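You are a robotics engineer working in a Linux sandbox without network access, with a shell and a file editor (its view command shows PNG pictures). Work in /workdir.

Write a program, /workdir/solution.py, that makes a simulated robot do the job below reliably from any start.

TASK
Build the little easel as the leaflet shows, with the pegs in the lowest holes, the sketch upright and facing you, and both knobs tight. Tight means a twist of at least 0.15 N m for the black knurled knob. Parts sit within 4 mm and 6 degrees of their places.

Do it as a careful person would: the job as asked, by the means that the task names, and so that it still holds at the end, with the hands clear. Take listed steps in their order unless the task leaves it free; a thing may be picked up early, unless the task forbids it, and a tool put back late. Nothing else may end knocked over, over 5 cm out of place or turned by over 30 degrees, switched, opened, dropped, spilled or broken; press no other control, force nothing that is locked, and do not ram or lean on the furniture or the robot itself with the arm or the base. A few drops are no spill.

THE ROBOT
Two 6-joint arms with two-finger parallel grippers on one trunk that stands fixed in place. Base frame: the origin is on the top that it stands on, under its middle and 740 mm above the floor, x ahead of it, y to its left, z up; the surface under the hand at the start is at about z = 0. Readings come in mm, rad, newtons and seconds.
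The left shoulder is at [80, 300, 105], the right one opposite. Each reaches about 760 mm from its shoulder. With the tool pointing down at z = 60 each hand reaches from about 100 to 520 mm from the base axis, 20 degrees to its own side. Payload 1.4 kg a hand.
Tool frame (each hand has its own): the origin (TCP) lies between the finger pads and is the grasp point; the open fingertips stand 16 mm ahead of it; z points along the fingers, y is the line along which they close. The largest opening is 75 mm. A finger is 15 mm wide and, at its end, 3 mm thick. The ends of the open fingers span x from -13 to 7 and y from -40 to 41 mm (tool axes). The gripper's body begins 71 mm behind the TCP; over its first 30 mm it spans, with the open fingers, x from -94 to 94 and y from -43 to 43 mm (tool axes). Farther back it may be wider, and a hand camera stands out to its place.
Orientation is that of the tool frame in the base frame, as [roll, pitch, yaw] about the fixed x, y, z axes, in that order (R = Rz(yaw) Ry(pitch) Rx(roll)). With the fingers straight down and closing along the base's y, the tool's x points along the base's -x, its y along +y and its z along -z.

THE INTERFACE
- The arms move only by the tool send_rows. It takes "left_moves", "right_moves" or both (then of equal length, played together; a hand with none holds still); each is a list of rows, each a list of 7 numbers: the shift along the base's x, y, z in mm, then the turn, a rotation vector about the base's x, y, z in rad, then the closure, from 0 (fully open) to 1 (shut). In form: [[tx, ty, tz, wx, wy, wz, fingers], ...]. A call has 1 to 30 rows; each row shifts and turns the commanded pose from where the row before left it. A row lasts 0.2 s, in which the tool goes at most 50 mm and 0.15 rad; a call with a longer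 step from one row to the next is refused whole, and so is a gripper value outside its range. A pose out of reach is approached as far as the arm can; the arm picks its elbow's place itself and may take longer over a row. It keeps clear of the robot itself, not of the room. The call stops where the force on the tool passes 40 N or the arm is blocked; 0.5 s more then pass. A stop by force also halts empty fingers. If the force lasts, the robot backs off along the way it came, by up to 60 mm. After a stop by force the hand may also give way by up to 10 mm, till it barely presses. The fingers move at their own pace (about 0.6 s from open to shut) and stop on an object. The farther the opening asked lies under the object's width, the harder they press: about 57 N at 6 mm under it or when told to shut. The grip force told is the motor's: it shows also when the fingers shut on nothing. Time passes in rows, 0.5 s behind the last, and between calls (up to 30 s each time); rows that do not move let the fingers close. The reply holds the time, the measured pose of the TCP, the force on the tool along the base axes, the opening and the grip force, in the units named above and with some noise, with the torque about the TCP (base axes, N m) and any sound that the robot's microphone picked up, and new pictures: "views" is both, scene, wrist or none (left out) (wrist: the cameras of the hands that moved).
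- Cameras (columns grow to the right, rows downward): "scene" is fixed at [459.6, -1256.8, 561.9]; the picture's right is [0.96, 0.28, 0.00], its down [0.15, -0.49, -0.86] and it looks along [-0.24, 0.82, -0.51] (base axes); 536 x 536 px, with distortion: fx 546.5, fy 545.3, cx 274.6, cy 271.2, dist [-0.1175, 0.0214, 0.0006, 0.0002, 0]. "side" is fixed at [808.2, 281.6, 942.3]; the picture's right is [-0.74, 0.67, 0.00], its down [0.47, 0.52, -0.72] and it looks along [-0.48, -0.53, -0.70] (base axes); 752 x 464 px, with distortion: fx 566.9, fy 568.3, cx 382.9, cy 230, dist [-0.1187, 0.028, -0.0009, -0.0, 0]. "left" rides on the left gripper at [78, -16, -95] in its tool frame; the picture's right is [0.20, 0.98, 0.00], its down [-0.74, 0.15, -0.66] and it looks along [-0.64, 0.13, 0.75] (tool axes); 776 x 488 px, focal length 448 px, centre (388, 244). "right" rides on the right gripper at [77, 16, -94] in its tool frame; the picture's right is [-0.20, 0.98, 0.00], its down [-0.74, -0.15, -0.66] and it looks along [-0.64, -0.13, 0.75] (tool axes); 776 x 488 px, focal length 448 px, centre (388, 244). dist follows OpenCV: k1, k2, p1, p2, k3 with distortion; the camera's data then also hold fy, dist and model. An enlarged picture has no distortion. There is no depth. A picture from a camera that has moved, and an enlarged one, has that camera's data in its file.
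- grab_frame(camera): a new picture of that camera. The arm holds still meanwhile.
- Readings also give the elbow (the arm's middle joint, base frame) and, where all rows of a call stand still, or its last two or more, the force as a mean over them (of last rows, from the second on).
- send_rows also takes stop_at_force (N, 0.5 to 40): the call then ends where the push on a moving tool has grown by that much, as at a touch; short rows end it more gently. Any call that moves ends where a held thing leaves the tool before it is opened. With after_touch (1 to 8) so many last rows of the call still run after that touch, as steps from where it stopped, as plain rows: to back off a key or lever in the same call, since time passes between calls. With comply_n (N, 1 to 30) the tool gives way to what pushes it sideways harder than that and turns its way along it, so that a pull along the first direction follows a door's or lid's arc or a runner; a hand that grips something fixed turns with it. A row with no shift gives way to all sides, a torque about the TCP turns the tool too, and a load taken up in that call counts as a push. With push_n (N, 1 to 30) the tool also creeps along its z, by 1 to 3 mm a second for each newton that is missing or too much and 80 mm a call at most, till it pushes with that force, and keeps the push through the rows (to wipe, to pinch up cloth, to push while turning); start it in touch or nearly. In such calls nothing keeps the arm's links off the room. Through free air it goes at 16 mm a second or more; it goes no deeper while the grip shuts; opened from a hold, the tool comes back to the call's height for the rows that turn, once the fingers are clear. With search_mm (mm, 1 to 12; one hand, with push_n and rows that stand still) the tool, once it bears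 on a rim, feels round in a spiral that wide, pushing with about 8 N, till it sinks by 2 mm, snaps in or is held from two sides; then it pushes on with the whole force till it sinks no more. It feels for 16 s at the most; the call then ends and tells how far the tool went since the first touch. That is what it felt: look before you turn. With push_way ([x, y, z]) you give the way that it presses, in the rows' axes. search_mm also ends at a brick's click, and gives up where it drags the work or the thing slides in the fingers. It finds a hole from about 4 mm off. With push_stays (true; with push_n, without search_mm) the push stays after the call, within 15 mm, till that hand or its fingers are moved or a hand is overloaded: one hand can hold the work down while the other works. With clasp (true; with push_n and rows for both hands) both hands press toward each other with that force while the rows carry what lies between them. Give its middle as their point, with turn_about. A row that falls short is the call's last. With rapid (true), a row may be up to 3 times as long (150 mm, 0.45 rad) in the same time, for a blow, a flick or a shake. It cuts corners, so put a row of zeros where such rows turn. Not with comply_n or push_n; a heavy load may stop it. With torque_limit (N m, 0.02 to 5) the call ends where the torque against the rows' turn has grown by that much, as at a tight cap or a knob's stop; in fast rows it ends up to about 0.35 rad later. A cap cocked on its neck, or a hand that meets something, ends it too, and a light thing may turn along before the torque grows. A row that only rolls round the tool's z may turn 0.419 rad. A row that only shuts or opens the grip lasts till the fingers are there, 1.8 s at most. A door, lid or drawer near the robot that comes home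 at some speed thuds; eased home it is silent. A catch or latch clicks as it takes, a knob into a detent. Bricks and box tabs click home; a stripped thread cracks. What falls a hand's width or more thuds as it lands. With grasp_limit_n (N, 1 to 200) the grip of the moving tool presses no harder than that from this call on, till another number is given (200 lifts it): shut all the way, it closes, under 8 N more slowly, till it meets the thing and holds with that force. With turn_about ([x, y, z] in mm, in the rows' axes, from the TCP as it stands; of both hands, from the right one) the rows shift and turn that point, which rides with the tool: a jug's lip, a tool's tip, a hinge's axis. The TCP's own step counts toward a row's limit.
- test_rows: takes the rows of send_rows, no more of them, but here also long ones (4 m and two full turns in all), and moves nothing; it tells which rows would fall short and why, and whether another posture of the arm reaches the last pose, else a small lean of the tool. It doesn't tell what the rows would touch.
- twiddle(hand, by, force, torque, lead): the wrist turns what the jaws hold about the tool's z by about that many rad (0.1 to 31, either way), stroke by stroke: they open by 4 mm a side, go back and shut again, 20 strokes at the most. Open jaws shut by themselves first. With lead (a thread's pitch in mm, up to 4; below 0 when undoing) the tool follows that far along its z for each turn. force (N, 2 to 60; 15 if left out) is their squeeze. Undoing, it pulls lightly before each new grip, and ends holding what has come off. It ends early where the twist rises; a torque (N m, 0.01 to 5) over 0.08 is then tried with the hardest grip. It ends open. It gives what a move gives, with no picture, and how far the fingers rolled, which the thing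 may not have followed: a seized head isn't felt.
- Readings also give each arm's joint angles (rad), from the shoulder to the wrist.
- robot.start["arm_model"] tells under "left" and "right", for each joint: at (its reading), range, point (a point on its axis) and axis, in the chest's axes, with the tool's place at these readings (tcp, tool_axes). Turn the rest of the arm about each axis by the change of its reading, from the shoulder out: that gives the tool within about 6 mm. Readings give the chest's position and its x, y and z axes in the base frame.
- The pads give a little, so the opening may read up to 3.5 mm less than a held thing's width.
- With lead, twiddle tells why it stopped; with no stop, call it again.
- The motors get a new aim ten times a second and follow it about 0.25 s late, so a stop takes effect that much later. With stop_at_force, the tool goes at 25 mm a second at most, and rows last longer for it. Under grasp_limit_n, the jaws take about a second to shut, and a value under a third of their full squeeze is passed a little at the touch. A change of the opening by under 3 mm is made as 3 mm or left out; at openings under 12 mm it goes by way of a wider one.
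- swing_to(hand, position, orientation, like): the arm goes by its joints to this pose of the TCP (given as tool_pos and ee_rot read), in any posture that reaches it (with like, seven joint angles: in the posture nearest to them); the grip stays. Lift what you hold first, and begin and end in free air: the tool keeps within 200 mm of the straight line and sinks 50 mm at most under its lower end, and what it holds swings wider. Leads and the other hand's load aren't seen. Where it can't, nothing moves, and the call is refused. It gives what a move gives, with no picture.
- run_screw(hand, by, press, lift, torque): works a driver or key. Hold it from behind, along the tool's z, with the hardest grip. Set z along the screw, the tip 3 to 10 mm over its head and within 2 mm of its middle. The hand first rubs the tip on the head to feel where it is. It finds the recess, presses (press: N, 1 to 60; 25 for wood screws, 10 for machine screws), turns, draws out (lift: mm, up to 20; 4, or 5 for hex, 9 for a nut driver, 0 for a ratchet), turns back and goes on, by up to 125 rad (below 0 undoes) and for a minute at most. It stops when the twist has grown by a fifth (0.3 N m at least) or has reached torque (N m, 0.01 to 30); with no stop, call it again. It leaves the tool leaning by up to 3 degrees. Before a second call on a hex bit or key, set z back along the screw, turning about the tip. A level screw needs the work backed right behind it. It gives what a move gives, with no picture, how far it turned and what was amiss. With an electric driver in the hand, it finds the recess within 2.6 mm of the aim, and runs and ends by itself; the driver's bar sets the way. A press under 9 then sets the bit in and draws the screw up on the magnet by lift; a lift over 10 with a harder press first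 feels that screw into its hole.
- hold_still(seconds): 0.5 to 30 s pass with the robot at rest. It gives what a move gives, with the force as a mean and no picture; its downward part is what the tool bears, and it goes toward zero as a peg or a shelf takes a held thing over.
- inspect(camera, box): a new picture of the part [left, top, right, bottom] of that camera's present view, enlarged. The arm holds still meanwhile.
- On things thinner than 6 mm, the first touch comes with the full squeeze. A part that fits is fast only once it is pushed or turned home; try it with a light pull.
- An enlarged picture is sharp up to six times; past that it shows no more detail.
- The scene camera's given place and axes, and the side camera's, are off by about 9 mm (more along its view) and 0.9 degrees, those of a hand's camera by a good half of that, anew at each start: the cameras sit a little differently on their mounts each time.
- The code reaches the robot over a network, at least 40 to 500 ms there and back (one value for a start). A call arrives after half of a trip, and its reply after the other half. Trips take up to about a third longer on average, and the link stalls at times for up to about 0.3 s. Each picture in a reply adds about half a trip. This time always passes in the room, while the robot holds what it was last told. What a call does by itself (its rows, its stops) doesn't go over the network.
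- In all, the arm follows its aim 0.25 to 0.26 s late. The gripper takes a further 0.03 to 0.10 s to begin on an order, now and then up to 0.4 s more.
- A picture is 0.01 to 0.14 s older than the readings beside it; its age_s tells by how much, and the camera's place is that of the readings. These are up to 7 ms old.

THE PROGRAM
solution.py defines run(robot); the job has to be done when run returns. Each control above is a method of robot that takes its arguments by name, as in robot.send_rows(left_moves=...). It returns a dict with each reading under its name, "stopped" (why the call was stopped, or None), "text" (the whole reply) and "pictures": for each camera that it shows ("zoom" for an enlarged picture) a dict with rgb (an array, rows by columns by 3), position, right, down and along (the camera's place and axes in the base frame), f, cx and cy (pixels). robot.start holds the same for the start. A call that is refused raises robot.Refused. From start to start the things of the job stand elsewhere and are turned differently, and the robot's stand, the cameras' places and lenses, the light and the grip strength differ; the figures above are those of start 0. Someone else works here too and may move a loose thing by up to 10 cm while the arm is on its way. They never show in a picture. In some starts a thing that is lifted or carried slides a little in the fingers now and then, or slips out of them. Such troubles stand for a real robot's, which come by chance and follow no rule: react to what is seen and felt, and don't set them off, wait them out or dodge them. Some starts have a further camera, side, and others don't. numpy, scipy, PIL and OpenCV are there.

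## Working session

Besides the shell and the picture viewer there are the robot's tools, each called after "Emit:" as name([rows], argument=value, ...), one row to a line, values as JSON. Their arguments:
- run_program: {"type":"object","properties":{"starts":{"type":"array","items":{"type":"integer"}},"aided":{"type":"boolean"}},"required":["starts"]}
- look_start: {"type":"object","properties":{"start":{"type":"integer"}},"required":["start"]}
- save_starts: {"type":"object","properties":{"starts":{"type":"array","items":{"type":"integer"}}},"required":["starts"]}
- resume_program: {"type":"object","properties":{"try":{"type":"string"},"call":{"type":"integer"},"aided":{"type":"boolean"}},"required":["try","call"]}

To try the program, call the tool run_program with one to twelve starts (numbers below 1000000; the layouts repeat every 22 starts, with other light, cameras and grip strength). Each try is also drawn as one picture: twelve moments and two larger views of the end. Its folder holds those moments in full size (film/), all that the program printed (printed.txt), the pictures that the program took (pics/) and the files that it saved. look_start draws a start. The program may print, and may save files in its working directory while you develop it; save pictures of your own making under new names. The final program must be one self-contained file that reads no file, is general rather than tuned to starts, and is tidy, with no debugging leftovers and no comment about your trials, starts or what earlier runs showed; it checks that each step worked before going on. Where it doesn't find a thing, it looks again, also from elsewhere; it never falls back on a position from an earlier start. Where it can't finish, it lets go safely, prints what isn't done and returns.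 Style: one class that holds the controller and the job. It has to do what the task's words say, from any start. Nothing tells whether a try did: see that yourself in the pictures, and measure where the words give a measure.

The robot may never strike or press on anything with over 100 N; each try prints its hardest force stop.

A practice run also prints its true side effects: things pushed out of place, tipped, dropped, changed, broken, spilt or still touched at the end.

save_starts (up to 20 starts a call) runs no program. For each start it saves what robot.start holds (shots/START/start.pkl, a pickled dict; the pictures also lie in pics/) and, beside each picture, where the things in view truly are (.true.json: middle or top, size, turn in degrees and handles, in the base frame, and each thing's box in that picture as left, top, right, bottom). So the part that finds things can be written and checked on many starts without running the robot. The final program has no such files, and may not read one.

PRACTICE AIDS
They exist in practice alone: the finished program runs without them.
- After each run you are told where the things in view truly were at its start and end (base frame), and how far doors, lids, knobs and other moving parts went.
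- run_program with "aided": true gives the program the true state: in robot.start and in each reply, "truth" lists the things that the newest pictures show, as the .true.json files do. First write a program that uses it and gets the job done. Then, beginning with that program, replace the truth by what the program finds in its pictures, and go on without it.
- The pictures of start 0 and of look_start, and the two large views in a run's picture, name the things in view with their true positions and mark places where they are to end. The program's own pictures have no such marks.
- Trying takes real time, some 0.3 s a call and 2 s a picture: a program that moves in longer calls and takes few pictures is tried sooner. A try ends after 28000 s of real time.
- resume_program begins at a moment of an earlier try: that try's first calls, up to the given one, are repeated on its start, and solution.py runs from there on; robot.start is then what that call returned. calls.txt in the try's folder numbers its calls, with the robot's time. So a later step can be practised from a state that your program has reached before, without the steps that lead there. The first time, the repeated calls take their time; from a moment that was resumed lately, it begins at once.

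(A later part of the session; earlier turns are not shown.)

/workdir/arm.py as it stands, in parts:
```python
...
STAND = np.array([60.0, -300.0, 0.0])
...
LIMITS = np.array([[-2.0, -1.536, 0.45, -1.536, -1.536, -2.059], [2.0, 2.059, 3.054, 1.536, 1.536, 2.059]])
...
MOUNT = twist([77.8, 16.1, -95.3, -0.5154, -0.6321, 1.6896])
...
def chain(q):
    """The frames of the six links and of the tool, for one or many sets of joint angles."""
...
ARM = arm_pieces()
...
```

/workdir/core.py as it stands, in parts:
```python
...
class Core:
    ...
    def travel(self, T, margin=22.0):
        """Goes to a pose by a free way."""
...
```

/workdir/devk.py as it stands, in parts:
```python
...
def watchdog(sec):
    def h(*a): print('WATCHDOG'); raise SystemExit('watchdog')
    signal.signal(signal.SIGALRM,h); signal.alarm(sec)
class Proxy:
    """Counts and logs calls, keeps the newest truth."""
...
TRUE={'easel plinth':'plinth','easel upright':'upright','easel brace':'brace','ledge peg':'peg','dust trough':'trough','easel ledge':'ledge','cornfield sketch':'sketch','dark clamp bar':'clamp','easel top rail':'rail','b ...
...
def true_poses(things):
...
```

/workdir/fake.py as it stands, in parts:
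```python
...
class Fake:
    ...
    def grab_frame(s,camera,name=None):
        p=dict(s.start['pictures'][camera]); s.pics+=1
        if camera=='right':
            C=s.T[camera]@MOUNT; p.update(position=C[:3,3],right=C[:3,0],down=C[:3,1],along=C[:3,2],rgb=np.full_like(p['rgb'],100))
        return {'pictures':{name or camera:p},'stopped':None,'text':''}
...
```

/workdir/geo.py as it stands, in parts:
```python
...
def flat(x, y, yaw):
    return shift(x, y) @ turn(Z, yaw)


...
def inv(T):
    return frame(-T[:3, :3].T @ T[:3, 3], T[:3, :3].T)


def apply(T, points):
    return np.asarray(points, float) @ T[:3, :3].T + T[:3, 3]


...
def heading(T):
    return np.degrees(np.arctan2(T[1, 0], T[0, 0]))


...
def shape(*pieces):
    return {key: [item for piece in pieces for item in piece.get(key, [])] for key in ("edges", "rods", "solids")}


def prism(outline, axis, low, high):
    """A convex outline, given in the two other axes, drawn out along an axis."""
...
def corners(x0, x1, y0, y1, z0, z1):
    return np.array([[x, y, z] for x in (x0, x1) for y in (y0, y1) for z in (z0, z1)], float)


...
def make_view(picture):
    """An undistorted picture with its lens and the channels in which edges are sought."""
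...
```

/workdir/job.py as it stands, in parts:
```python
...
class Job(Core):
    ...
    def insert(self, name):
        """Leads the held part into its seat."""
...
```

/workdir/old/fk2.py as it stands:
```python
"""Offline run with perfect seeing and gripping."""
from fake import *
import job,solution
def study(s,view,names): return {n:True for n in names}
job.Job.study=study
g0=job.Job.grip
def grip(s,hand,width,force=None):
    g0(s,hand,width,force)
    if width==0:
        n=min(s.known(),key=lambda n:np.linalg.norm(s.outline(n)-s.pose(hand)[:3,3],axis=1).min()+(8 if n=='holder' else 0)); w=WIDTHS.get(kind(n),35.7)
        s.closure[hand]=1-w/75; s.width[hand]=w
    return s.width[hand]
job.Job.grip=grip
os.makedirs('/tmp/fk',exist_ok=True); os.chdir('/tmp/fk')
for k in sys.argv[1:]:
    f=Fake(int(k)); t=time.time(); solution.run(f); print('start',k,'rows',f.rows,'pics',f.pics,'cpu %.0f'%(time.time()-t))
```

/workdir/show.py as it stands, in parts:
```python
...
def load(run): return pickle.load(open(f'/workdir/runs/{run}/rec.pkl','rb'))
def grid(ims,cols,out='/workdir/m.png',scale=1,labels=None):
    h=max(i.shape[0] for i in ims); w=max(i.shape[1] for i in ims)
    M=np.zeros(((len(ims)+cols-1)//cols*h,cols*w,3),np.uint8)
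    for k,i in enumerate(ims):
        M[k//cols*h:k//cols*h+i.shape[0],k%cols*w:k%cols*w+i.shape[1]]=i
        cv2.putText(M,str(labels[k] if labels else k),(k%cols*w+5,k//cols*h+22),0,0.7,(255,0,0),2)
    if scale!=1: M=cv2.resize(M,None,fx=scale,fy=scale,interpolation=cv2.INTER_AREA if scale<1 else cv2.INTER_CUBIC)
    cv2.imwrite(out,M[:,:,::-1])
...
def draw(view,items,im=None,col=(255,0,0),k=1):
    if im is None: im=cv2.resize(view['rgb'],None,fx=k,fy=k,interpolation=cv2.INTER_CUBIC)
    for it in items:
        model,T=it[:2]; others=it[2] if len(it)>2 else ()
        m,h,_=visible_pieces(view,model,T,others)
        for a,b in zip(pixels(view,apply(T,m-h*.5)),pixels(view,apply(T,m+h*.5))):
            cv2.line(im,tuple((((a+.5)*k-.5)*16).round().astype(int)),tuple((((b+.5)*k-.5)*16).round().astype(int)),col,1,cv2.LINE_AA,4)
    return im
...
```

```bash
cd /workdir; cat drv_chain.py devk.py fake.py fk2.py fk3.py solution.py ov.py show.py
```

```text
import sys; sys.path.insert(0,'/workdir')
from devk import *
from job import *
class B(DevMix,Job): pass
RESUME='/workdir/runs/018_start0/ck_brace2.pkl'
def run(robot):
    watchdog(2400)
    if RESUME and robot.start.get('time_s',0)>1: b=B.restore(robot,RESUME)
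    else:
        b=B(Proxy(robot)); b.from_truth()
        b.see_fingers(make_view(robot.start['pictures']['right'])|{'camera':'right'})
        for c in b.fixed: b.look(PARTS,c,np.r_[b.outline('plinth'),b.outline('holder')])
        for n,az in(('plinth',0),('plinth',120),('holder',-60),('clamp',90)):
            b.travel(b.viewpoint(b.outline(n),280,apply(turn(Z,az),[.6,0,1]),skip=[n]),35)
            b.look([n]+[m for m in PARTS if m!=n])
        b.save('cal')
    for n in ORDER[:-2]:
        if b.mounted(n): continue
        b.log('STEP',n); b.step(n); b.log(n,b.off_seat(n)); b.check([n]); b.save(n.replace(' ',''))
import sys,os,pickle,signal,time,copy
from core import *
from show import draw
np.set_printoptions(precision=2,suppress=True,linewidth=200)
def watchdog(sec):
    def h(*a): print('WATCHDOG'); raise SystemExit('watchdog')
    signal.signal(signal.SIGALRM,h); signal.alarm(sec)
class Proxy:
    """Counts and logs calls, keeps the newest truth."""
    def __init__(s,robot,n=0):
        s._r=robot; s.start=robot.start; s.Refused=robot.Refused; s.n=n; s.truth={}; s.t0=time.time(); s.time=robot.start.get('time_s',0)
        s.f=open('log.txt','w'); s.raw=open('raw.pkl','wb'); s.spent={}; s.take(robot.start)
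    def take(s,r):
        if r.get('truth'): s.last_truth=r['truth']
    def log(s,*a): print(*a,file=s.f,flush=True)
    def __getattr__(s,name):
        fn=getattr(s._r,name)
        def call(**kw):
            t0=time.time(); r=fn(**kw); s.n+=1; s.take(r); s.time=r.get('time_s',s.time); s.last=r; s.spent[name]=s.spent.get(name,0)+time.time()-t0
            pickle.dump((s.n,name,kw,{k:v for k,v in r.items() if k not in('pictures','truth','text')}),s.raw); s.raw.flush()
            if name=='send_rows':
                for h in ['right']:
                    if h+'_moves' in kw:
                        m=np.array(kw[h+'_moves']); o={k:(np.round(v,2).tolist() if not isinstance(v,(str,bool)) else v) for k,v in kw.items() if 'moves' not in k}
                        s.log(f'#{s.n} t{s.time:.0f} {h[0]} {len(m)}r',m[:,:3].sum(0).round(1),np.degrees(m[:,3:6].sum(0)).round(1),'c%.2f'%m[-1,6],o or '','->',np.array(r[h+'_tool_pos']),'F',np.array(r[h+'_force']),'T',np.array(r[h+'_ft_torque']),'w',r[h+'_gripper_width'],'g',r[h+'_grasp_force'],r['stopped'] or '')
                extra=[l for l in r['text'].split('\n') if not l.startswith(('left_','right_','time_s','chest','left joints','right joints')) and l.strip()]
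                if extra: s.log('   TEXT',' | '.join(extra)[:400])
            else: s.log(f'#{s.n}',name,kw)
            return r
        return call
TRUE={'easel plinth':'plinth','easel upright':'upright','easel brace':'brace','ledge peg':'peg','dust trough':'trough','easel ledge':'ledge','cornfield sketch':'sketch','dark clamp bar':'clamp','easel top rail':'rail','black knurled knob':'knob'}
def centre(k):
    w=WIRES[k]; c=(w.min(0)+w.max(0))/2
    if k=='plinth': c[2]=14
    return c
def true_poses(things):
    out={};cnt={}
    for t in things:
        k=TRUE.get(t['name'])
        if k in(None,'brace','peg'): continue
        c=t['centre']; T=flat(c[0],c[1],t['yaw']-90)
        if k=='upright': T=T@LYING
        else: T=T@shift(-centre(k)[0])
        if k=='sketch': k='holder'
        if k in('upright','knob'): cnt[k]=cnt.get(k,0)+1; k=f'{k} {cnt[k]}'
        out[k]=T
    return out
class DevMix:
    def trace(s,view,name,found):
        T=s.relation(view['camera'],name)[0]; k=kind(name)
        d=untwist(inv(T@frame(centre(k)))@found['pose']@frame(centre(k)))
        s.robot.log(f"   see {view['camera']} {name}: share {found['share']:.2f} n {found['pieces']} odds {found.get('odds',0):.1f} d",d[:3].round(1),np.degrees(d[3:]).round(1))
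        os.makedirs('obs',exist_ok=True)
        if 'im' not in view: view['im']=view['rgb'].copy(); view['id']=f"{s.robot.n:04d}_{view['camera']}"; cv2.imwrite(f"obs/{view['id']}.png",view['rgb'][:,:,::-1])
        H=s.relation(view['camera'],name)[1]
        with open('obs/obs.pkl','ab') as f: pickle.dump(dict(id=view['id'],f=view['f'],centre=view['centre'],pose=view['pose'],name=name,guess=T,cover=H@s.cover@H.T,found=found,parent=s.parent[name],screens=[p.astype('f4') for p in s.screens(view['camera'],name)]),f)
        draw(view,[(SHAPES[k],found['pose'],s.screens(view['camera'],name))],view['im'],(255,0,0) if found['share']>.55 else (255,255,0))
        os.makedirs('ov',exist_ok=True); cv2.imwrite(f"ov/{s.robot.n:04d}_{view['camera']}.jpg",view['im'][:,:,::-1])
    def log(s,*a): s.robot.log(*a)
    def say(s,*a): print(*a); s.robot.log('==',*a)
    def from_truth(s):
        for k,T in true_poses(s.robot.last_truth).items(): s.believe(k,None,T,spread([3,3,.3],[.1,.1,2]))
        for k,T in STOWED.items(): s.believe(k,'holder',T,spread([.5,.5,.2],1.))
    def check(s,names=None):
        """true places in the true plinth's frame, and the estimates' errors there"""
        out=[]; P=s.pose('plinth'); pl=[t for t in s.robot.last_truth if t['name']=='easel plinth']
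        Q=true_poses(pl)['plinth'] if pl else P
        for n in names or s.known():
            k=kind(n); c=apply(s.pose(n),centre(k)); ts=[t for t in s.robot.last_truth if TRUE.get(t['name'])==k]
            if ts:
                t=min(ts,key=lambda t:np.linalg.norm(c-t['centre'])); loc=apply(inv(Q),t['centre'])
                out.append(f"{n} err{(c-t['centre']).round(1)}" if n=='plinth' else f"{n} TRUE{loc.round(1)} err{(apply(inv(P),c)-loc).round(1)} yaw{wrap(t['yaw']-90-heading(Q)):.0f} tilt{t['tilt']}")
        s.say('; '.join(out))
    def save(s,tag):
        d={k:v for k,v in s.__dict__.items() if k!='robot'}
        pickle.dump((s.robot.n,d),open(f'ck_{tag}.pkl','wb')); s.say(f'CK {tag} call {s.robot.n} t {s.robot.time:.0f} real {time.time()-s.robot.t0:.0f} '+' '.join(f'{k[:4]} {v:.0f}' for k,v in s.robot.spent.items()))
    @classmethod
    def restore(cls,robot,path):
        n,d=pickle.load(open(path,'rb')); s=cls.__new__(cls); s.__dict__.update(d); s.robot=Proxy(robot,n); s.note(robot.start); return s

def observations(run):
    out=[];views={}
    with open(f'{run}/obs/obs.pkl','rb') as f:
        while f.peek(1): out.append(pickle.load(f)|{'run':run})
    return out
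def view_of(o):
    C=o['pose']; return make_view(dict(rgb=cv2.imread(f"{o['run']}/obs/{o['id']}.png")[:,:,::-1],f=o['f'],cx=o['centre'][0]+.5,cy=o['centre'][1]+.5,position=C[:3,3],right=C[:3,0],down=C[:3,1],along=C[:3,2]))
"""Kinematics-only stand-in for the robot, to test planning code offline."""
from devk import *
class Fake:
    class Refused(Exception): pass
    def __init__(s,k):
        import json
        s.start=pickle.load(open(f'/workdir/shots/{k}/start.pkl','rb')); th={}
        for c in('scene','side','right','left'):
            f=f'/workdir/shots/{k}/pics/000_{c}.true.json'
            if os.path.exists(f):
                for t in json.load(open(f))['things']: th[t['name'],tuple(t['centre'])]=t
        s.start['truth']=list(th.values()); s.r={k:v for k,v in s.start.items() if k not in('pictures','truth')}; s.r['text']=''
        s.T={h:frame(s.r[h+'_tool_pos'],Rotation.from_euler('xyz',s.r[h+'_ee_rot']).as_matrix()) for h in ['right']}; s.rows=0; s.pics=0
    def send_rows(s,**kw):
        for h in ['right']:
            rows=kw.get(h+'_moves',[]); assert len(rows)<=30
            for r in rows:
                assert np.linalg.norm(r[:3])<=50 and np.linalg.norm(r[3:6])<=.15,r
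                s.T[h]=frame(s.T[h][:3,3]+r[:3],rot(r[3:6])@s.T[h][:3,:3]); s.r[h+'_gripper_width']=75*(1-r[6]); s.rows+=1
            s.r[h+'_tool_pos']=s.T[h][:3,3].round(1).tolist(); s.r[h+'_ee_rot']=Rotation.from_matrix(s.T[h][:3,:3]).as_euler('xyz').tolist()
        return dict(s.r)
    def grab_frame(s,camera,name=None):
        p=dict(s.start['pictures'][camera]); s.pics+=1
        if camera=='right':
            C=s.T[camera]@MOUNT; p.update(position=C[:3,3],right=C[:3,0],down=C[:3,1],along=C[:3,2],rgb=np.full_like(p['rgb'],100))
        return {'pictures':{name or camera:p},'stopped':None,'text':''}
    def inspect(s,camera,box): return s.grab_frame(camera,'zoom')
if __name__=='__main__':
    import solution
    os.makedirs('/tmp/fk',exist_ok=True); os.chdir('/tmp/fk')
    for k in sys.argv[1:]:
        f=Fake(int(k)); t=time.time(); solution.run(f); print('start',k,'rows',f.rows,'pics',f.pics,'cpu %.0f'%(time.time()-t))
"""Offline run with perfect seeing and gripping."""
from fake import *
import job,solution,traceback
job.Job.study=lambda s,view,names:{n:True for n in names}
def shut(s,name,w): s.grip(w)
job.Job.shut=shut
DevMix.check=lambda s,n=None:None
DevMix.save=lambda s,t:None
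os.makedirs('/tmp/fk',exist_ok=True); os.chdir('/tmp/fk')
for k in sys.argv[1:]:
    f=Fake(int(k)); t=time.time()
    try: solution.run(f); r='ok'
    except Setback as e: r=str(e)+' '+str([x.name for x in traceback.extract_tb(e.__traceback__)][2:])
    print('start',k,'rows',f.rows,'pics',f.pics,'cpu %.0f'%(time.time()-t),r,flush=True)
"""Offline run of solution.py from a checkpoint."""
from fake import *
import job,solution,traceback
job.Job.study=lambda s,view,names:{n:True for n in names}
def shut(s,name,w): s.grip(w)
job.Job.shut=shut
DevMix.check=lambda s,n=None:None
DevMix.save=lambda s,t:None
os.makedirs('/tmp/fk',exist_ok=True); os.chdir('/tmp/fk')
f=Fake(int(sys.argv[1])); n,d=pickle.load(open('/workdir/'+sys.argv[2],'rb')); T=d['reading']; f.T['right']=T
f.start=dict(f.start,time_s=100,right_tool_pos=T[:3,3].tolist(),right_ee_rot=Rotation.from_matrix(T[:3,:3]).as_euler('xyz').tolist(),right_gripper_width=d['width'])
t=time.time(); solution.run(f); print('rows',f.rows,'pics',f.pics,'cpu %.0f'%(time.time()-t))
import sys; sys.path.insert(0,'/workdir')
from devk import *
from job import *
class B(DevMix,Job): pass
ALL=['plinth','upright 1','upright 2','ledge','sketch','clamp','rail']
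def run(robot):
    watchdog(1500)
    b=B.restore(robot,'/workdir/runs/020_start0/ck_rail.pkl')
    for p in('peg 1','peg 2'):
        b.nudge(p,55*Z,-Z,4); b.look(ALL+[p]); b.say(b.off_seat(p)); b.check([p,'sketch','clamp','ledge'])
    b.nudge('sketch',np.array([-3,0,70]),X,6)
    b.loosen('clamp',2); b.look(ALL); b.look(ALL,'scene',b.outline('sketch')); b.check(['sketch','clamp','ledge']); b.save('nudge')
    for name in('knob 2','knob 1'):
        b.fetch(name)
        span,start=b.sweep(name,inv(b.local[name])); b.say('sweep',span,start)
        b.attach(name,'hand',turn(Z,-start))
        b.insert(name); b.check([name])
        b.swing(name,inv(b.local[name]),0,-span,8)
        b.release(name); b.check([name]); b.save(name.replace(' ',''))
        for turns in (1,2,3) if name=='knob 2' else (7,):
            b.dial(name,turns); b.say(turns,b.off_seat(name)); b.check([name,'rail'])
        b.say(b.tighten(name)); b.save('t'+name.replace(' ',''))
    b.face_robot(); b.say(heading(b.pose('plinth'))); b.check()
    b.go(shift(z=30)@b.pose('hand'))
import sys,glob,cv2
from show import grid
run=sys.argv[1]; a,b=int(sys.argv[2]),int(sys.argv[3]); cols=int(sys.argv[4]) if len(sys.argv)>4 else 3
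fs=[f for f in sorted(glob.glob(f'/workdir/runs/{run}/ov/*.jpg')) if a<=int(f.split('/')[-1][:4])<=b]
if len(sys.argv)>5: fs=[f for f in fs if any(k in f.split('/')[-1] for k in sys.argv[5].split(','))]
grid([cv2.imread(f)[:,:,::-1] for f in fs],cols,scale=min(1,1560/776/cols),labels=[f.split('/')[-1][:-4] for f in fs]); print(len(fs))
import pickle,sys,cv2,numpy as np
def load(run): return pickle.load(open(f'/workdir/runs/{run}/rec.pkl','rb'))
def grid(ims,cols,out='/workdir/m.png',scale=1,labels=None):
    h=max(i.shape[0] for i in ims); w=max(i.shape[1] for i in ims)
    M=np.zeros(((len(ims)+cols-1)//cols*h,cols*w,3),np.uint8)
    for k,i in enumerate(ims):
        M[k//cols*h:k//cols*h+i.shape[0],k%cols*w:k%cols*w+i.shape[1]]=i
        cv2.putText(M,str(labels[k] if labels else k),(k%cols*w+5,k//cols*h+22),0,0.7,(255,0,0),2)
    if scale!=1: M=cv2.resize(M,None,fx=scale,fy=scale,interpolation=cv2.INTER_AREA if scale<1 else cv2.INTER_CUBIC)
    cv2.imwrite(out,M[:,:,::-1])
from geo import *
def draw(view,items,im=None,col=(255,0,0),k=1):
    if im is None: im=cv2.resize(view['rgb'],None,fx=k,fy=k,interpolation=cv2.INTER_CUBIC)
    for it in items:
        model,T=it[:2]; others=it[2] if len(it)>2 else ()
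        m,h,_=visible_pieces(view,model,T,others)
        for a,b in zip(pixels(view,apply(T,m-h*.5)),pixels(view,apply(T,m+h*.5))):
            cv2.line(im,tuple((((a+.5)*k-.5)*16).round().astype(int)),tuple((((b+.5)*k-.5)*16).round().astype(int)),col,1,cv2.LINE_AA,4)
    return im
def rectify(view,T,x0,x1,y0,y1,z,k=5):
    xs=np.arange(x0,x1,1/k);ys=np.arange(y0,y1,1/k)
    G=np.stack(np.broadcast_arrays(xs[:,None],ys[None,:],z),-1)
    uv=pixels(view,apply(T,G)).astype(np.float32)
    return cv2.remap(view['rgb'],uv,None,cv2.INTER_CUBIC)
```

```bash
cd /workdir; cat > t_m.py <<'E'
import sys,pickle
from show import grid
ims=[];lab=[]
for k in sys.argv[2:]:
    s=pickle.load(open(f'shots/{k}/start.pkl','rb'))
    for c in sys.argv[1].split(','):
        if c in s['pictures']: ims.append(s['pictures'][c]['rgb']); lab.append(f'{k} {c}')
grid(ims,3,labels=lab,scale=min(1,1600/3/max(i.shape[1] for i in ims)))
E
python3 t_m.py scene 0 1 2 4 7 13; python3 - <<'E'
import pickle
print([k for k in range(40) if 'side' not in pickle.load(open(f'/workdir/shots/{k}/start.pkl','rb'))['pictures']])
for k in range(0,40,3):
    s=pickle.load(open(f'/workdir/shots/{k}/start.pkl','rb'))
    print(k,[(c,[round(v) for v in p['position']],round(p['f']),p['rgb'].shape) for c,p in s['pictures'].items() if c in('scene','side')])
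E
cat shots/0/pics/000_scene.true.json | head -c 1500
```

```text
[]
0 [('scene', [460, -1257, 562], 546, (536, 536, 3)), ('side', [808, 282, 942], 567, (464, 752, 3))]
3 [('scene', [668, -1140, 476], 420, (536, 536, 3)), ('side', [395, -1531, 1406], 567, (464, 752, 3))]
6 [('scene', [983, -1901, 522], 643, (536, 536, 3)), ('side', [1157, 350, 1136], 567, (464, 752, 3))]
9 [('scene', [225, -1246, 617], 548, (536, 536, 3)), ('side', [737, -1340, 980], 567, (464, 752, 3))]
12 [('scene', [1980, -1574, 789], 643, (536, 536, 3)), ('side', [255, -1113, 705], 511, (464, 752, 3))]
15 [('scene', [478, -1234, 378], 597, (536, 536, 3)), ('side', [1241, -1167, 1407], 567, (464, 752, 3))]
18 [('scene', [563, -1264, 428], 455, (536, 536, 3)), ('side', [792, -1692, 1183], 567, (464, 752, 3))]
21 [('scene', [395, -1178, 509], 495, (536, 536, 3)), ('side', [627, -1193, 1064], 548, (464, 752, 3))]
24 [('scene', [1576, -1385, 731], 643, (536, 536, 3)), ('side', [508, -1072, 777], 435, (464, 752, 3))]
27 [('scene', [-27, -1156, 510], 526, (536, 536, 3)), ('side', [876, -1288, 1532], 567, (464, 752, 3))]
30 [('scene', [387, -1269, 432], 571, (536, 536, 3)), ('side', [768, 190, 999], 526, (464, 752, 3))]
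33 [('scene', [552, -1211, 352], 471, (536, 536, 3)), ('side', [1087, -1429, 1212], 567, (464, 752, 3))]
36 [('scene', [1358, -1085, 397], 509, (536, 536, 3)), ('side', [867, -832, 1282], 567, (464, 752, 3))]
39 [('scene', [2014, -1681, 856], 643, (536, 536, 3)), ('side', [691, 286, 991], 515, (464, 752, 3))]
{"time_s": 0.0, "things": [{"name": "easel plinth", "centre": [273.0, -285.0, 14.0], "size": [200.0, 153.0, 28.0], "yaw": 92.0, "tilt": 0, "foot_top_z": [0.0, 28.0], "box": [268, 223, 360, 290]}, {"name": "easel upright", "centre": [326.0, -451.0, 9.0], "size": [18.0, 18.0, 234.0], "yaw": 82.0, "tilt": 90, "foot_top_z": [0.0, 18.0], "box": [267, 286, 390, 326]}, {"name": "easel brace", "centre": [240.0, -95.0, 31.0], "size": [8.0, 50.0, 46.0], "yaw": 90.0, "tilt": 0, "foot_top_z": [8.0, 54.0], "box": [309, 199, 332, 214]}, {"name": "ledge peg", "centre": [245.0, -8.0, 31.0], "size": [18.0, 18.0, 55.0], "yaw": 90.0, "tilt": 0, "foot_top_z": [3.0, 58.0], "box": [326, 183, 334, 193]}, {"name": "easel upright", "centre": [334.0, -513.0, 9.0], "size": [18.0, 18.0, 234.0], "yaw": 88.0, "tilt": 90, "foot_top_z": [0.0, 18.0], "box": [258, 308, 393, 345]}, {"name": "easel brace", "centre": [240.0, -50.0, 31.0], "size": [8.0, 50.0, 46.0], "yaw": 90.0, "tilt": 0, "foot_top_z": [8.0, 54.0], "box": [314, 191, 336, 207]}, {"name": "ledge peg", "centre": [245.0, 36.0, 31.0], "size": [18.0, 18.0, 55.0], "yaw": 90.0, "tilt": 0, "foot_top_z": [3.0, 58.0], "box": [330, 177, 337, 192]}, {"name": "dust trough", "centre": [409.0, -305.0, 8.0], "size": [150.0, 34.0, 16.0], "yaw": 84.0, "tilt": 0, "foot_top_z": [0.0, 16.0], "box": [363, 249, 397, 294]}, {"name": "easel ledge", "centre": [186.0, -681.0, 12.0], "size": [190.0, 51.0, 24.0], "yaw": 86.0, "tilt": 0, "foot_top_z": [0.0, 24.0], "box":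 [157
```

View /workdir/m.png

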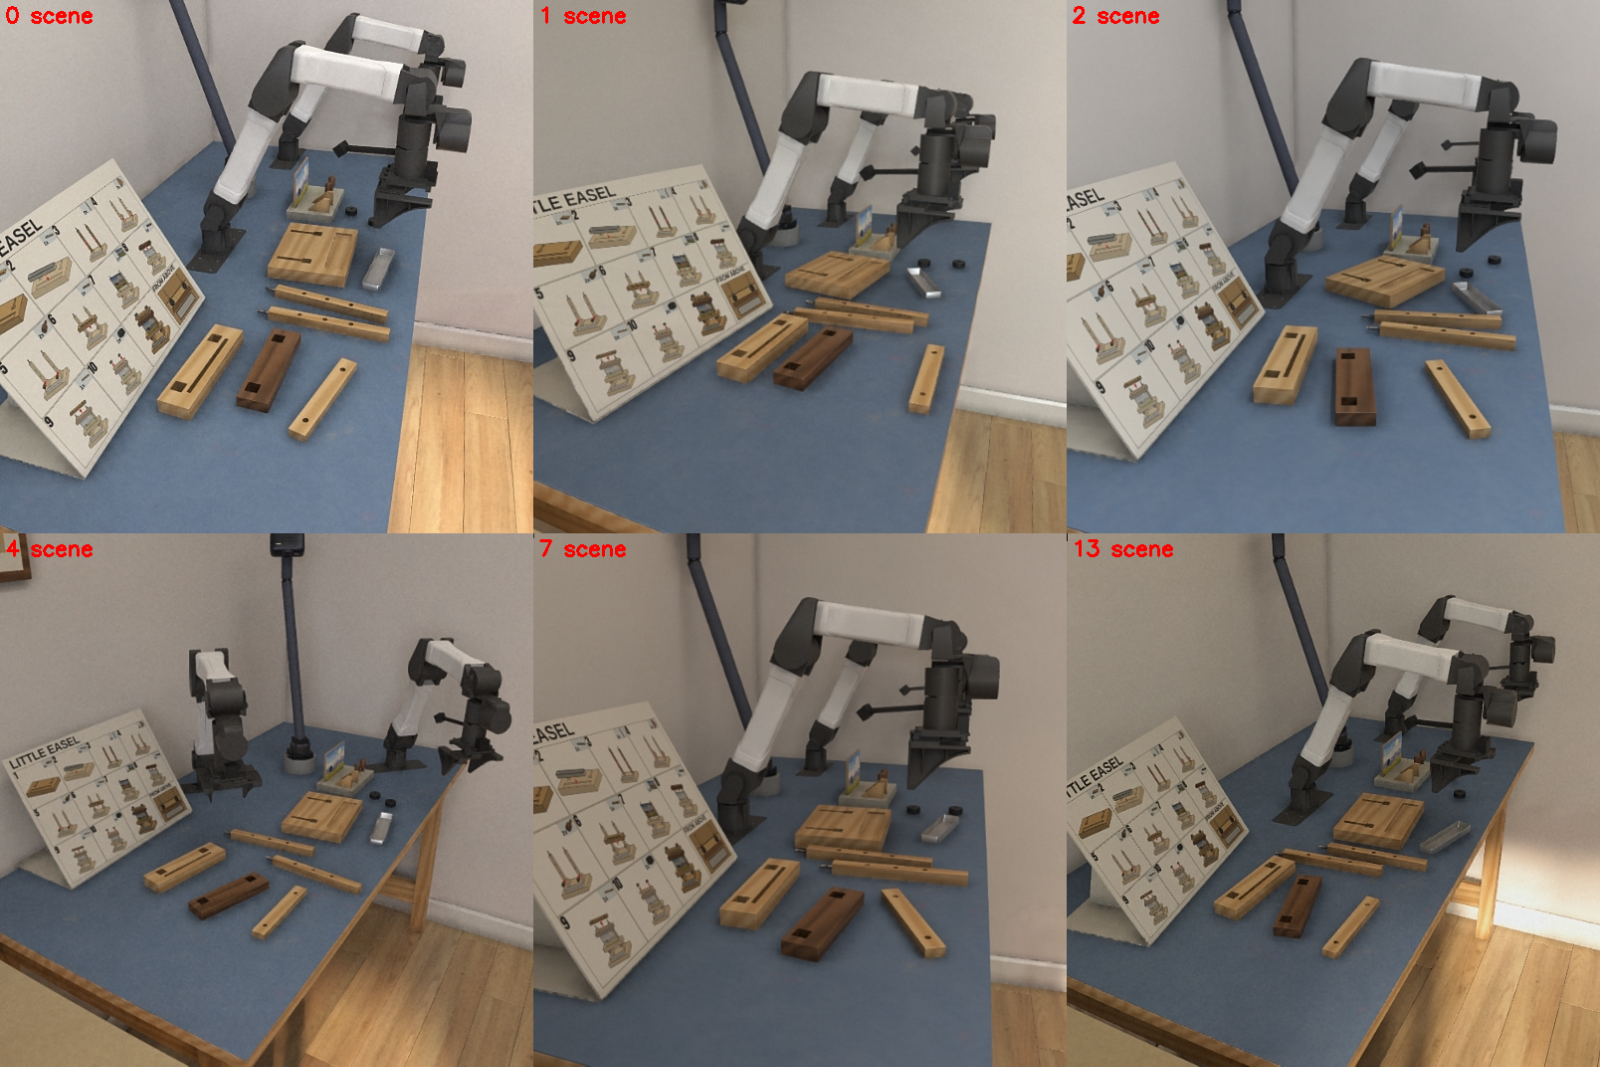

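```bash
cd /workdir; for d in runs/*; do echo $d $(stat -c '%y' $d/calls.txt | cut -c12-19) $(tail -1 $d/calls.txt | cut -c1-60) $(grep CK $d/printed.txt 2>/dev/null| tail -1 | cut -c1-80); done; nproc; free -g; df -h /workdir | tail -1; du -sh runs
python3 - <<'E'
import sys; sys.path.insert(0,'/workdir')
from fake import *
for k in range(22):
    f=Fake(k); P=true_poses(f.start['truth']); H=P['holder']
    o=[t for t in f.start['truth'] if t['name'] not in TRUE]
    print(k,H[:2,3].round(),round(heading(H)),[(t['name'],apply(inv(H),t['centre']).round().tolist(),t['size'],t['yaw']) for t in o])
E
```

```text
runs/003_start8 00:00:00 7 1.4 s inspect
runs/004_start4
runs/005_start8 00:00:00 6 1.2 s inspect
runs/006_start0 00:00:00 4 2.9 s grab_frame
runs/007_start0 00:00:00 45 38.8 s grab_frame
runs/008_start9 00:00:00 58 48.9 s inspect
runs/009_start0
runs/009_start3
runs/010_start0 00:00:00 72 60.8 s send_rows
runs/010_start3 00:00:00 72 85.2 s send_rows
runs/011_start0 00:00:00 22 53.5 s grab_frame CK cal call 22 t 54 real 90
runs/011_start5 00:00:00 22 57.8 s grab_frame CK cal call 22 t 58 real 91
runs/012_start0 00:00:00 61 118.6 s grab_frame CK drag call 61 t 118 real 161
runs/013_start0 00:00:00 49 105.5 s send_rows
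runs/014_start0 00:00:00 88 162.4 s inspect CK in call 88 t 162 real 87 send 68 grab 11 insp 5
runs/015_start0 00:00:00 99 185.4 s grab_frame
runs/016_start0 00:00:00 108 179.3 s inspect CK free call 108 t 179 real 35 send 14 grab 8 insp 10
runs/017_start0 00:00:00 108 181.2 s grab_frame CK upright2 call 105 t 168 real 295 insp 21 send 211 grab 42
runs/018_start0 00:00:00 394 629.0 s send_rows CK peg2 call 286 t 464 real 514 send 382 grab 72 insp 25
runs/019_start0 00:00:00 473 722.9 s send_rows CK peg1 call 308 t 486 real 452 send 345 grab 55 insp 22
runs/020_start0 00:00:00 515 810.5 s inspect CK rail call 515 t 810 real 1024 send 708 grab 118 insp 112
runs/021_start0 00:00:00 585 921.7 s send_rows CK k4 call 583 t 919 real 302 send 233 grab 31 insp 26
runs/022_start0 00:00:00 733 1187.6 s grab_frame CK knob1 call 724 t 1160 real 816 send 630 grab 79 insp 55
2
               total        used        free      shared  buff/cache   available
Mem:               3           0           3           0           0           3
Swap:              0           0           0
/dev/vda        252G  2.6G   79G   4% /
699M	runs
0 [180. -30.] 0 []
1 [230.  20.] 0 []
2 [230.  20.] 0 []
3 [180. -30.] 0 []
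4 [113.  70.] 45 [('easel leaflet', [-332.0, -590.0, 133.0], [420.0, 193.0, 265.0], 135.0)]
5 [230.  20.] 0 []
6 [230.  20.] 0 []
7 [230.  20.] 0 []
8 [180. -30.] 0 []
9 [180. -30.] 0 []
10 [230.  20.] 0 []
11 [180. -30.] 0 []
12 [180. -30.] 0 []
13 [180. -30.] 0 []
14 [230.  20.] 0 []
15 [230.  20.] 0 []
16 [130. -30.] 0 []
17 [180. -30.] 0 []
18 [180. -30.] 0 []
19 [180. -30.] 0 []
20 [180. -30.] 0 []
21 [180. -30.] 0 []stat: cannot statx 'runs/004_start4/calls.txt': No such file or directory
tail: cannot open 'runs/004_start4/calls.txt' for reading: No such file or directory
stat: cannot statx 'runs/009_start0/calls.txt': No such file or directory
tail: cannot open 'runs/009_start0/calls.txt' for reading: No such file or directory
stat: cannot statx 'runs/009_start3/calls.txt': No such file or directory
tail: cannot open 'runs/009_start3/calls.txt' for reading: No such file or directory
```

```bash
cd /workdir; for d in runs/010_start0 runs/010_start3 runs/011_start0 runs/011_start5 runs/022_start0; do echo $d; ls -la --time-style=full-iso $d | awk '{print $5,$7,$9}' | head -20; done; grep -h "knob\|torque" runs/022_start0/printed.txt | head -30; python3 - <<'E'
import pickle,numpy as np
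f=open('/workdir/runs/022_start0/raw.pkl','rb')
while f.peek(1):
    n,name,kw,r=pickle.load(f)
print(r)
E
```

```text
runs/010_start0
  
4096 16:18:49.331716318 .
4096 19:27:59.656107500 ..
1420 00:00:00.000000000 calls.txt
4096 16:18:49.315716318 film
1067316 00:00:00.000000000 film.png
4327944 16:18:40.447716012 out.pkl
4096 16:17:34.071713724 pics
0 16:17:33.747713713 printed.txt
731 16:17:32.527213445 solution.py
runs/010_start3
  
4096 16:19:07.691716951 .
4096 19:27:59.656107500 ..
1423 00:00:00.000000000 calls.txt
4096 16:19:07.679716951 film
994473 00:00:00.000000000 film.png
4327845 16:18:57.847716612 out.pkl
4096 16:17:33.810191413 pics
0 16:17:33.524708685 printed.txt
731 16:17:32.281214665 solution.py
runs/011_start0
  
4096 16:43:26.275767220 .
4096 19:27:59.656107500 ..
433 00:00:00.000000000 calls.txt
187519 16:43:16.819142502 ck_cal.pkl
4096 16:43:26.255767219 film
947142 00:00:00.000000000 film.png
17845 16:43:16.819142502 log.txt
4096 16:43:15.611766853 ov
4096 16:43:15.419108569 pics
448 16:43:16.819142502 printed.txt
969 16:41:43.378631112 solution.py
runs/011_start5
  
4096 16:43:26.739767236 .
4096 19:27:59.656107500 ..
433 00:00:00.000000000 calls.txt
187519 16:43:17.843766929 ck_cal.pkl
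4096 16:43:26.723767236 film
929513 00:00:00.000000000 film.png
17815 16:43:17.843766929 log.txt
4096 16:43:16.355766878 ov
4096 16:43:16.150085218 pics
454 16:43:17.843766929 printed.txt
969 16:41:43.523690196 solution.py
runs/022_start0
  
4096 19:43:07.152138776 .
4096 19:27:59.656107500 ..
16076 00:00:00.000000000 calls.txt
134063 19:41:39.205213325 ck_knob1.pkl
134063 19:31:19.884907892 ck_knob2.pkl
134055 19:29:05.778458035 ck_nudge.pkl
134062 19:37:18.680581256 ck_tknob2.pkl
4096 19:43:07.124138775 film
957579 00:00:00.000000000 film.png
64974 19:42:12.604136896 log.txt
4096 19:42:12.180136881 obs
4096 19:42:12.236136883 ov
4096 19:42:12.104136879 pics
3488 19:42:12.632136897 printed.txt
238349 19:42:12.124136880 raw.pkl
1243 19:27:59.666759169 solution.py
knob 2 TRUE[  3.3  59.9 243. ] err[-2.5  0.7  0.1] yaw100 tilt1
knob 2 TRUE[  2.3  59.9 243. ] err[-0.6  0.5  0.7] yaw13 tilt1
CK knob2 call 571 t 906 real 197 send 144 grab 21 insp 16
knob 2 TRUE[  3.1  61.9 243. ] err[-1.4 -1.3  0.8] yaw13 tilt1; rail TRUE[  2.3   2.6 222. ] err[-1.8 -0.9  0.8] yaw-180 tilt1
knob 2 TRUE[  3.5  57.  243. ] err[-1.7  3.1 -1.1] yaw13 tilt1; rail TRUE[  2.6  -1.3 222. ] err[-1.9  3.   0.1] yaw-180 tilt1
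knob 2 TRUE[  3.2  60.9 243. ] err[-1.1 -0.3 -1.2] yaw11 tilt1; rail TRUE[  2.3   1.6 222. ] err[-1.2 -0.2 -0.8] yaw-179 tilt1
knob 2 TRUE[  2.3  59.9 242. ] err[-0.   0.7 -0.2] yaw-92 tilt1; plinth err[-2.3  2.9 -0.2]
knob 2 TRUE[  2.3  59.9 242. ] err[-0.1  0.5 -0.4] yaw165 tilt1; plinth err[-2.2  2.4 -0.2]
knob 2 TRUE[  3.3  59.9 242. ] err[-1.2  0.2 -0.6] yaw63 tilt1; plinth err[-2.2  2.  -0.2]
knob 2 TRUE[  3.2  60.9 242. ] err[-1.2 -0.7 -0.7] yaw-39 tilt1; plinth err[-1.3  1.4 -0.2]
knob 2 TRUE[  3.2  60.9 241. ] err[-1.4 -0.7  0.2] yaw-141 tilt1; plinth err[-1.6  1.2 -0.2]
knob 2 TRUE[  3.2  60.9 241. ] err[-1.5 -0.9 -0.2] yaw118 tilt1; plinth err[-1.2  0.9 -0.2]
knob 2 TRUE[  3.2  60.9 241. ] err[-1.6 -0.9 -0.3] yaw17 tilt1; plinth err[-1.1  0.4 -0.2]
knob 2 TRUE[  3.2  60.9 240. ] err[-1.7 -0.9  0.5] yaw-84 tilt1; plinth err[-1.   0.2 -0.2]
CK tknob2 call 645 t 1063 real 556 send 465 grab 46 insp 16
knob 1 TRUE[  8.3 -66.1 242. ] err[-1.9  0.6  0.2] yaw139 tilt1
knob 1 TRUE[  3.3  59.9 240. ] err[  -0.7 -119.4    3.9] yaw-82 tilt1
CK knob1 call 724 t 1160 real 816 send 630 grab 79 insp 55
knob 1 TRUE[  3.3  59.9 240. ] err[  -0.7 -119.4    0.4] yaw-82 tilt1; rail TRUE[  4.4   0.8 222. ] err[-1.4 -0.1  0.2] yaw-180 tilt1
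core.Setback: the knob 1 is not where it was
{'stopped': None, 'taken': ''}
```

```bash
cd /workdir; cat > t_leaf.py <<'E'
from fake import *
from show import *
ims=[]
for k in (4,26):
    f=Fake(k); t=[t for t in f.start['truth'] if t['name']=='easel leaflet']
    if not t: continue
    t=t[0]; T=flat(*t['centre'][:2],t['yaw']-90)
    M=prism([(96.5,0),(-55,265),(-96.5,0)],1,-210,210)
    for c in('scene','side'):
        v=make_view(f.start['pictures'][c]); ims.append(draw(v,[(shape(M),inv(v['pose'])@T)],k=1))
grid(ims,2)
E
python3 t_leaf.py; grep -h leaflet runs/*/printed.txt | head; for k in $(seq 0 39); do grep -l leaflet shots/$k/pics/*.true.json; done
```

```text
shots/4/pics/000_left.true.json
shots/4/pics/000_right.true.json
shots/4/pics/000_scene.true.json
shots/4/pics/000_side.true.json
shots/26/pics/000_left.true.json
shots/26/pics/000_right.true.json
shots/26/pics/000_scene.true.json
shots/26/pics/000_side.true.json
```

View /workdir/m.png

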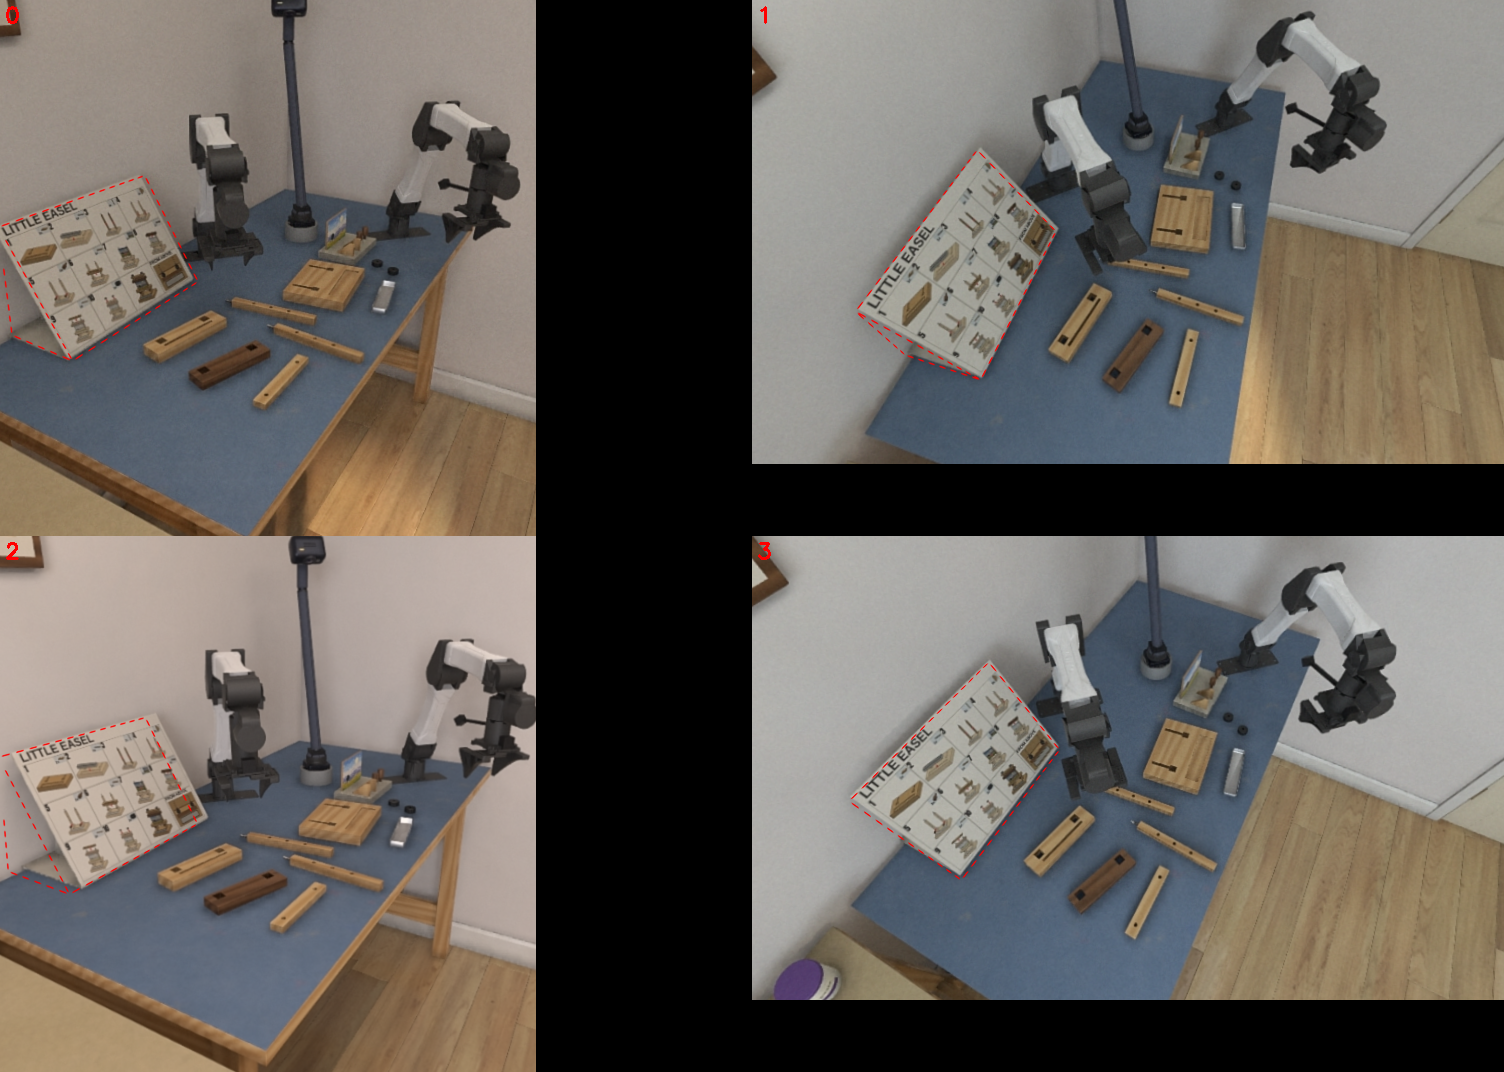

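```bash
cd /workdir; cat > t_sv.py <<'E'
from things import *
np.set_printoptions(precision=1,suppress=True,linewidth=200)
r=np.random.default_rng(0)
q=r.uniform(LIMITS[0]+.12,LIMITS[1]-.12,(400000,6)); q[:,0]=0
F=chain(q); C=F[:,6]@MOUNT; p=C[:,:3,3]-STAND; a=C[:,:3,2]
hit=p-a*(p[:,2]/a[:,2])[:,None]
ok=(a[:,2]<-.88)&(F[:,6,2,3]>200)&(q[:,1]>-.15)&(abs(np.hypot(hit[:,0],hit[:,1])-380)<40)
i=np.flatnonzero(ok); i=i[np.argsort(-p[i,2])]
for j in list(i[:8])+list(i[len(i)//4::len(i)//10]): print(np.degrees(q[j]),'cam',p[j],'along',a[j]*10,'right',C[j,:3,0]*10,'hit',hit[j],'tcp',F[j,6,:3,3]-STAND)
E
python3 t_sv.py
```

```text
[  0.   -7.5  87.4  79.9 -61.8 106.1] cam [265.1 116.3 478. ] along [ 0.1  3.9 -9.2] right [ 9.7 -2.2 -0.8] hit [272.4 319.3   0. ] tcp [267.4 167.2 364.9]
[  0.   -7.8 102.1  79.5 -55.8  84.9] cam [239.7 128.3 396. ] along [ 0.3  2.6 -9.7] right [10.  -0.7  0.1] hit [251.8 233.5   0. ] tcp [243.5 162.7 276.8]
[  0.   10.2  85.5  78.2 -57.7  92.5] cam [338.8 125.2 392.6] along [-0.6  3.  -9.5] right [ 9.9 -1.3 -1. ] hit [314.5 247.9   0. ] tcp [331.9 164.7 275.1]
[  0.   -3.   90.9  77.  -39.5  91.7] cam [281.5 139.2 392.4] along [ 1.1 -0.1 -9.9] right [ 9.8 -1.8  1.1] hit [325.1 134.    0. ] tcp [295.6 140.2 269.2]
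[  0.   -0.3  90.7  72.5 -44.1  86.4] cam [283.7 137.9 391.6] along [ 2.   0.6 -9.8] right [ 9.7 -1.   2. ] hit [365.8 161.    0. ] tcp [309.3 147.7 270.6]
[  0.    3.   91.6  73.4 -51.5 103.1] cam [331.4 127.7 389.9] along [-0.8  2.2 -9.7] right [ 9.6 -2.6 -1.3] hit [301.2 215.6   0. ] tcp [322.7 157.4 269.7]
[  0.    3.   88.4  74.9 -46.3  84.3] cam [292.2 136.7 389.6] along [ 1.7  0.9 -9.8] right [ 9.8 -0.7  1.6] hit [358.8 174.1   0. ] tcp [313.1 151.  268.2]
[  0.    4.2  94.   69.8 -59.7 109.1] cam [347.6 117.3 389.2] along [-1.5  3.7 -9.2] right [ 9.3 -2.6 -2.5] hit [284.6 272.4   0. ] tcp [330.  165.1 276. ]
[  0.   18.9  73.5  77.  -47.1 107.7] cam [411.7 128.2 373.8] along [-1.4  1.6 -9.8] right [ 9.2 -3.3 -1.9] hit [356.6 190.5   0. ] tcp [394.8 150.8 253. ]
[  0.   -5.4 100.6  81.   44.3 -91.5] cam [ 234.2 -137.5  365. ] along [ 1.8 -0.7 -9.8] right [-9.7  1.3 -1.9] hit [ 302.4 -161.7    0. ] tcp [ 256.6 -148.2  243.5]
[  0.    0.2 107.2  73.8 -64.9  67.5] cam [241.  115.3 356.8] along [ 1.   4.1 -9.1] right [9.9 0.8 1.5] hit [281.8 276.6   0. ] tcp [253.4 168.5 245.5]
[  0.    3.4 107.7  76.4 -68.8  64.1] cam [248.5 109.1 350.1] along [ 0.5  4.7 -8.8] right [9.9 0.9 1. ] hit [267.1 296.9   0. ] tcp [253.9 170.  242.1]
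[  0.   -1.2 113.   69.3 -66.8  67. ] cam [231.8 112.6 340.6] along [ 1.1  4.4 -8.9] right [9.8 0.8 1.6] hit [273.9 280.4   0. ] tcp [245.1 169.4 231.1]
[  0.   14.1  79.7  79.  -35.9  63.5] cam [301.2 136.1 336. ] along [ 2.9 -0.7 -9.5] right [9.4 2.1 2.7] hit [403.1 110.9   0. ] tcp [336.6 129.8 217.2]
[  0.   17.7  83.5  78.6 -43.7  92.7] cam [374.2 136.9 326.2] along [-1.6  0.6 -9.9] right [ 9.7 -1.8 -1.7] hit [321.8 157.5   0. ] tcp [355.  147.2 204.1]
[  0.   10.   90.9  67.8 -37.4  88.3] cam [341.2 140.6 324.3] along [ 0.8 -0.6 -9.9] right [ 9.9 -1.4  0.9] hit [368.3 122.4   0. ] tcp [351.9 136.3 200.7]
[  0.    3.9  93.6  80.6  30.6 -84.3] cam [ 263.  -139.5  320.4] along [ 2.3  1.6 -9.6] right [-9.5  2.6 -1.8] hit [338.9 -87.6   0. ] tcp [ 290.7 -122.7  200.7]
```

```bash
cd /workdir; cat > t_sv.py <<'E'
from things import *
np.set_printoptions(precision=1,suppress=True,linewidth=200)
for q in ([0,-8,80,78,-46,90],[0,-10,82,80,-48,88],[0,-10,84,80,-50,88],[0,-10,86,80,-50,85],[0,-10,86,80,-50,95],[0,-12,88,80,-50,90]):
    F=chain(np.radians(q)); C=F[6]@MOUNT; p=C[:3,3]-STAND; a=C[:3,2]; hit=p-a*p[2]/a[2]
    low=min(apply(F[l],pts+Y*s*37)[:,2].min() for l,s,_,pts in ARM if l==6)
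    print(q,'cam',p,'along',a*10,'right',C[:3,0]*10,'hit',hit,'low',low)
E
python3 t_sv.py
```

```text
[0, -8, 80, 78, -46, 90] cam [229.7 136.2 476. ] along [ 3.8  1.  -9.2] right [ 9.2 -1.4  3.6] hit [425.4 185.7   0. ] low 307.8004057702703
[0, -10, 82, 80, -48, 88] cam [213.6 135.1 475.9] along [ 3.7  1.3 -9.2] right [ 9.3 -1.1  3.5] hit [402.3 200.8   0. ] low 305.9792161223566
[0, -10, 84, 80, -50, 88] cam [215.3 133.5 471.7] along [ 3.3  1.6 -9.3] right [ 9.4 -1.1  3.2] hit [383.2 215.6   0. ] low 298.83611010546065
[0, -10, 86, 80, -50, 85] cam [212.9 133.8 461. ] along [ 3.3  1.6 -9.3] right [ 9.4 -0.8  3.2] hit [376.9 212.4   0. ] low 289.2704596780533
[0, -10, 86, 80, -50, 95] cam [233.1 132.  467.6] along [ 2.2  1.7 -9.6] right [ 9.6 -1.8  1.9] hit [341.  216.5   0. ] low 292.99359148245065
[0, -12, 88, 80, -50, 90] cam [213.9 133.2 462.9] along [ 2.8  1.6 -9.5] right [ 9.6 -1.3  2.6] hit [349.  213.6   0. ] low 289.1519401656161
```

```bash
cd /workdir; cp solution.py old/drv_knob1.py; cat > solution.py <<'E'
import sys; sys.path.insert(0,'/workdir')
from devk import *
from job import *
class B(DevMix,Job): pass
def run(robot):
    watchdog(900)
    b=B(Proxy(robot)); out=[]
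    b.walls=ROBOT+[corners(170,700,-800,200,0,70)]
    for pan in (35,-5,-45,-85):
        b.travel(chain(np.radians([pan,-10,83,80,-49,92]))[6])
        r=b.robot.grab_frame(camera='right'); out.append((r['pictures']['right'],r.get('truth')))
    pickle.dump(out,open('out.pkl','wb')); print('real',round(time.time()-b.robot.t0),time.strftime('%X',time.gmtime(b.robot.t0)),'robot',b.robot.time)
E
python3 fk2.py 0 4; (for i in $(seq 1 60); do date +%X; free -m | sed -n 2p; pgrep -fc python; sleep 5; done > /tmp/mem.txt 2>&1 &)
```

```text
real 0 19:48:51 robot 0.0
start 0 rows 46 pics 4 cpu 0 ok
real 0 19:48:51 robot 0.0
start 4 rows 46 pics 4 cpu 0 ok
```

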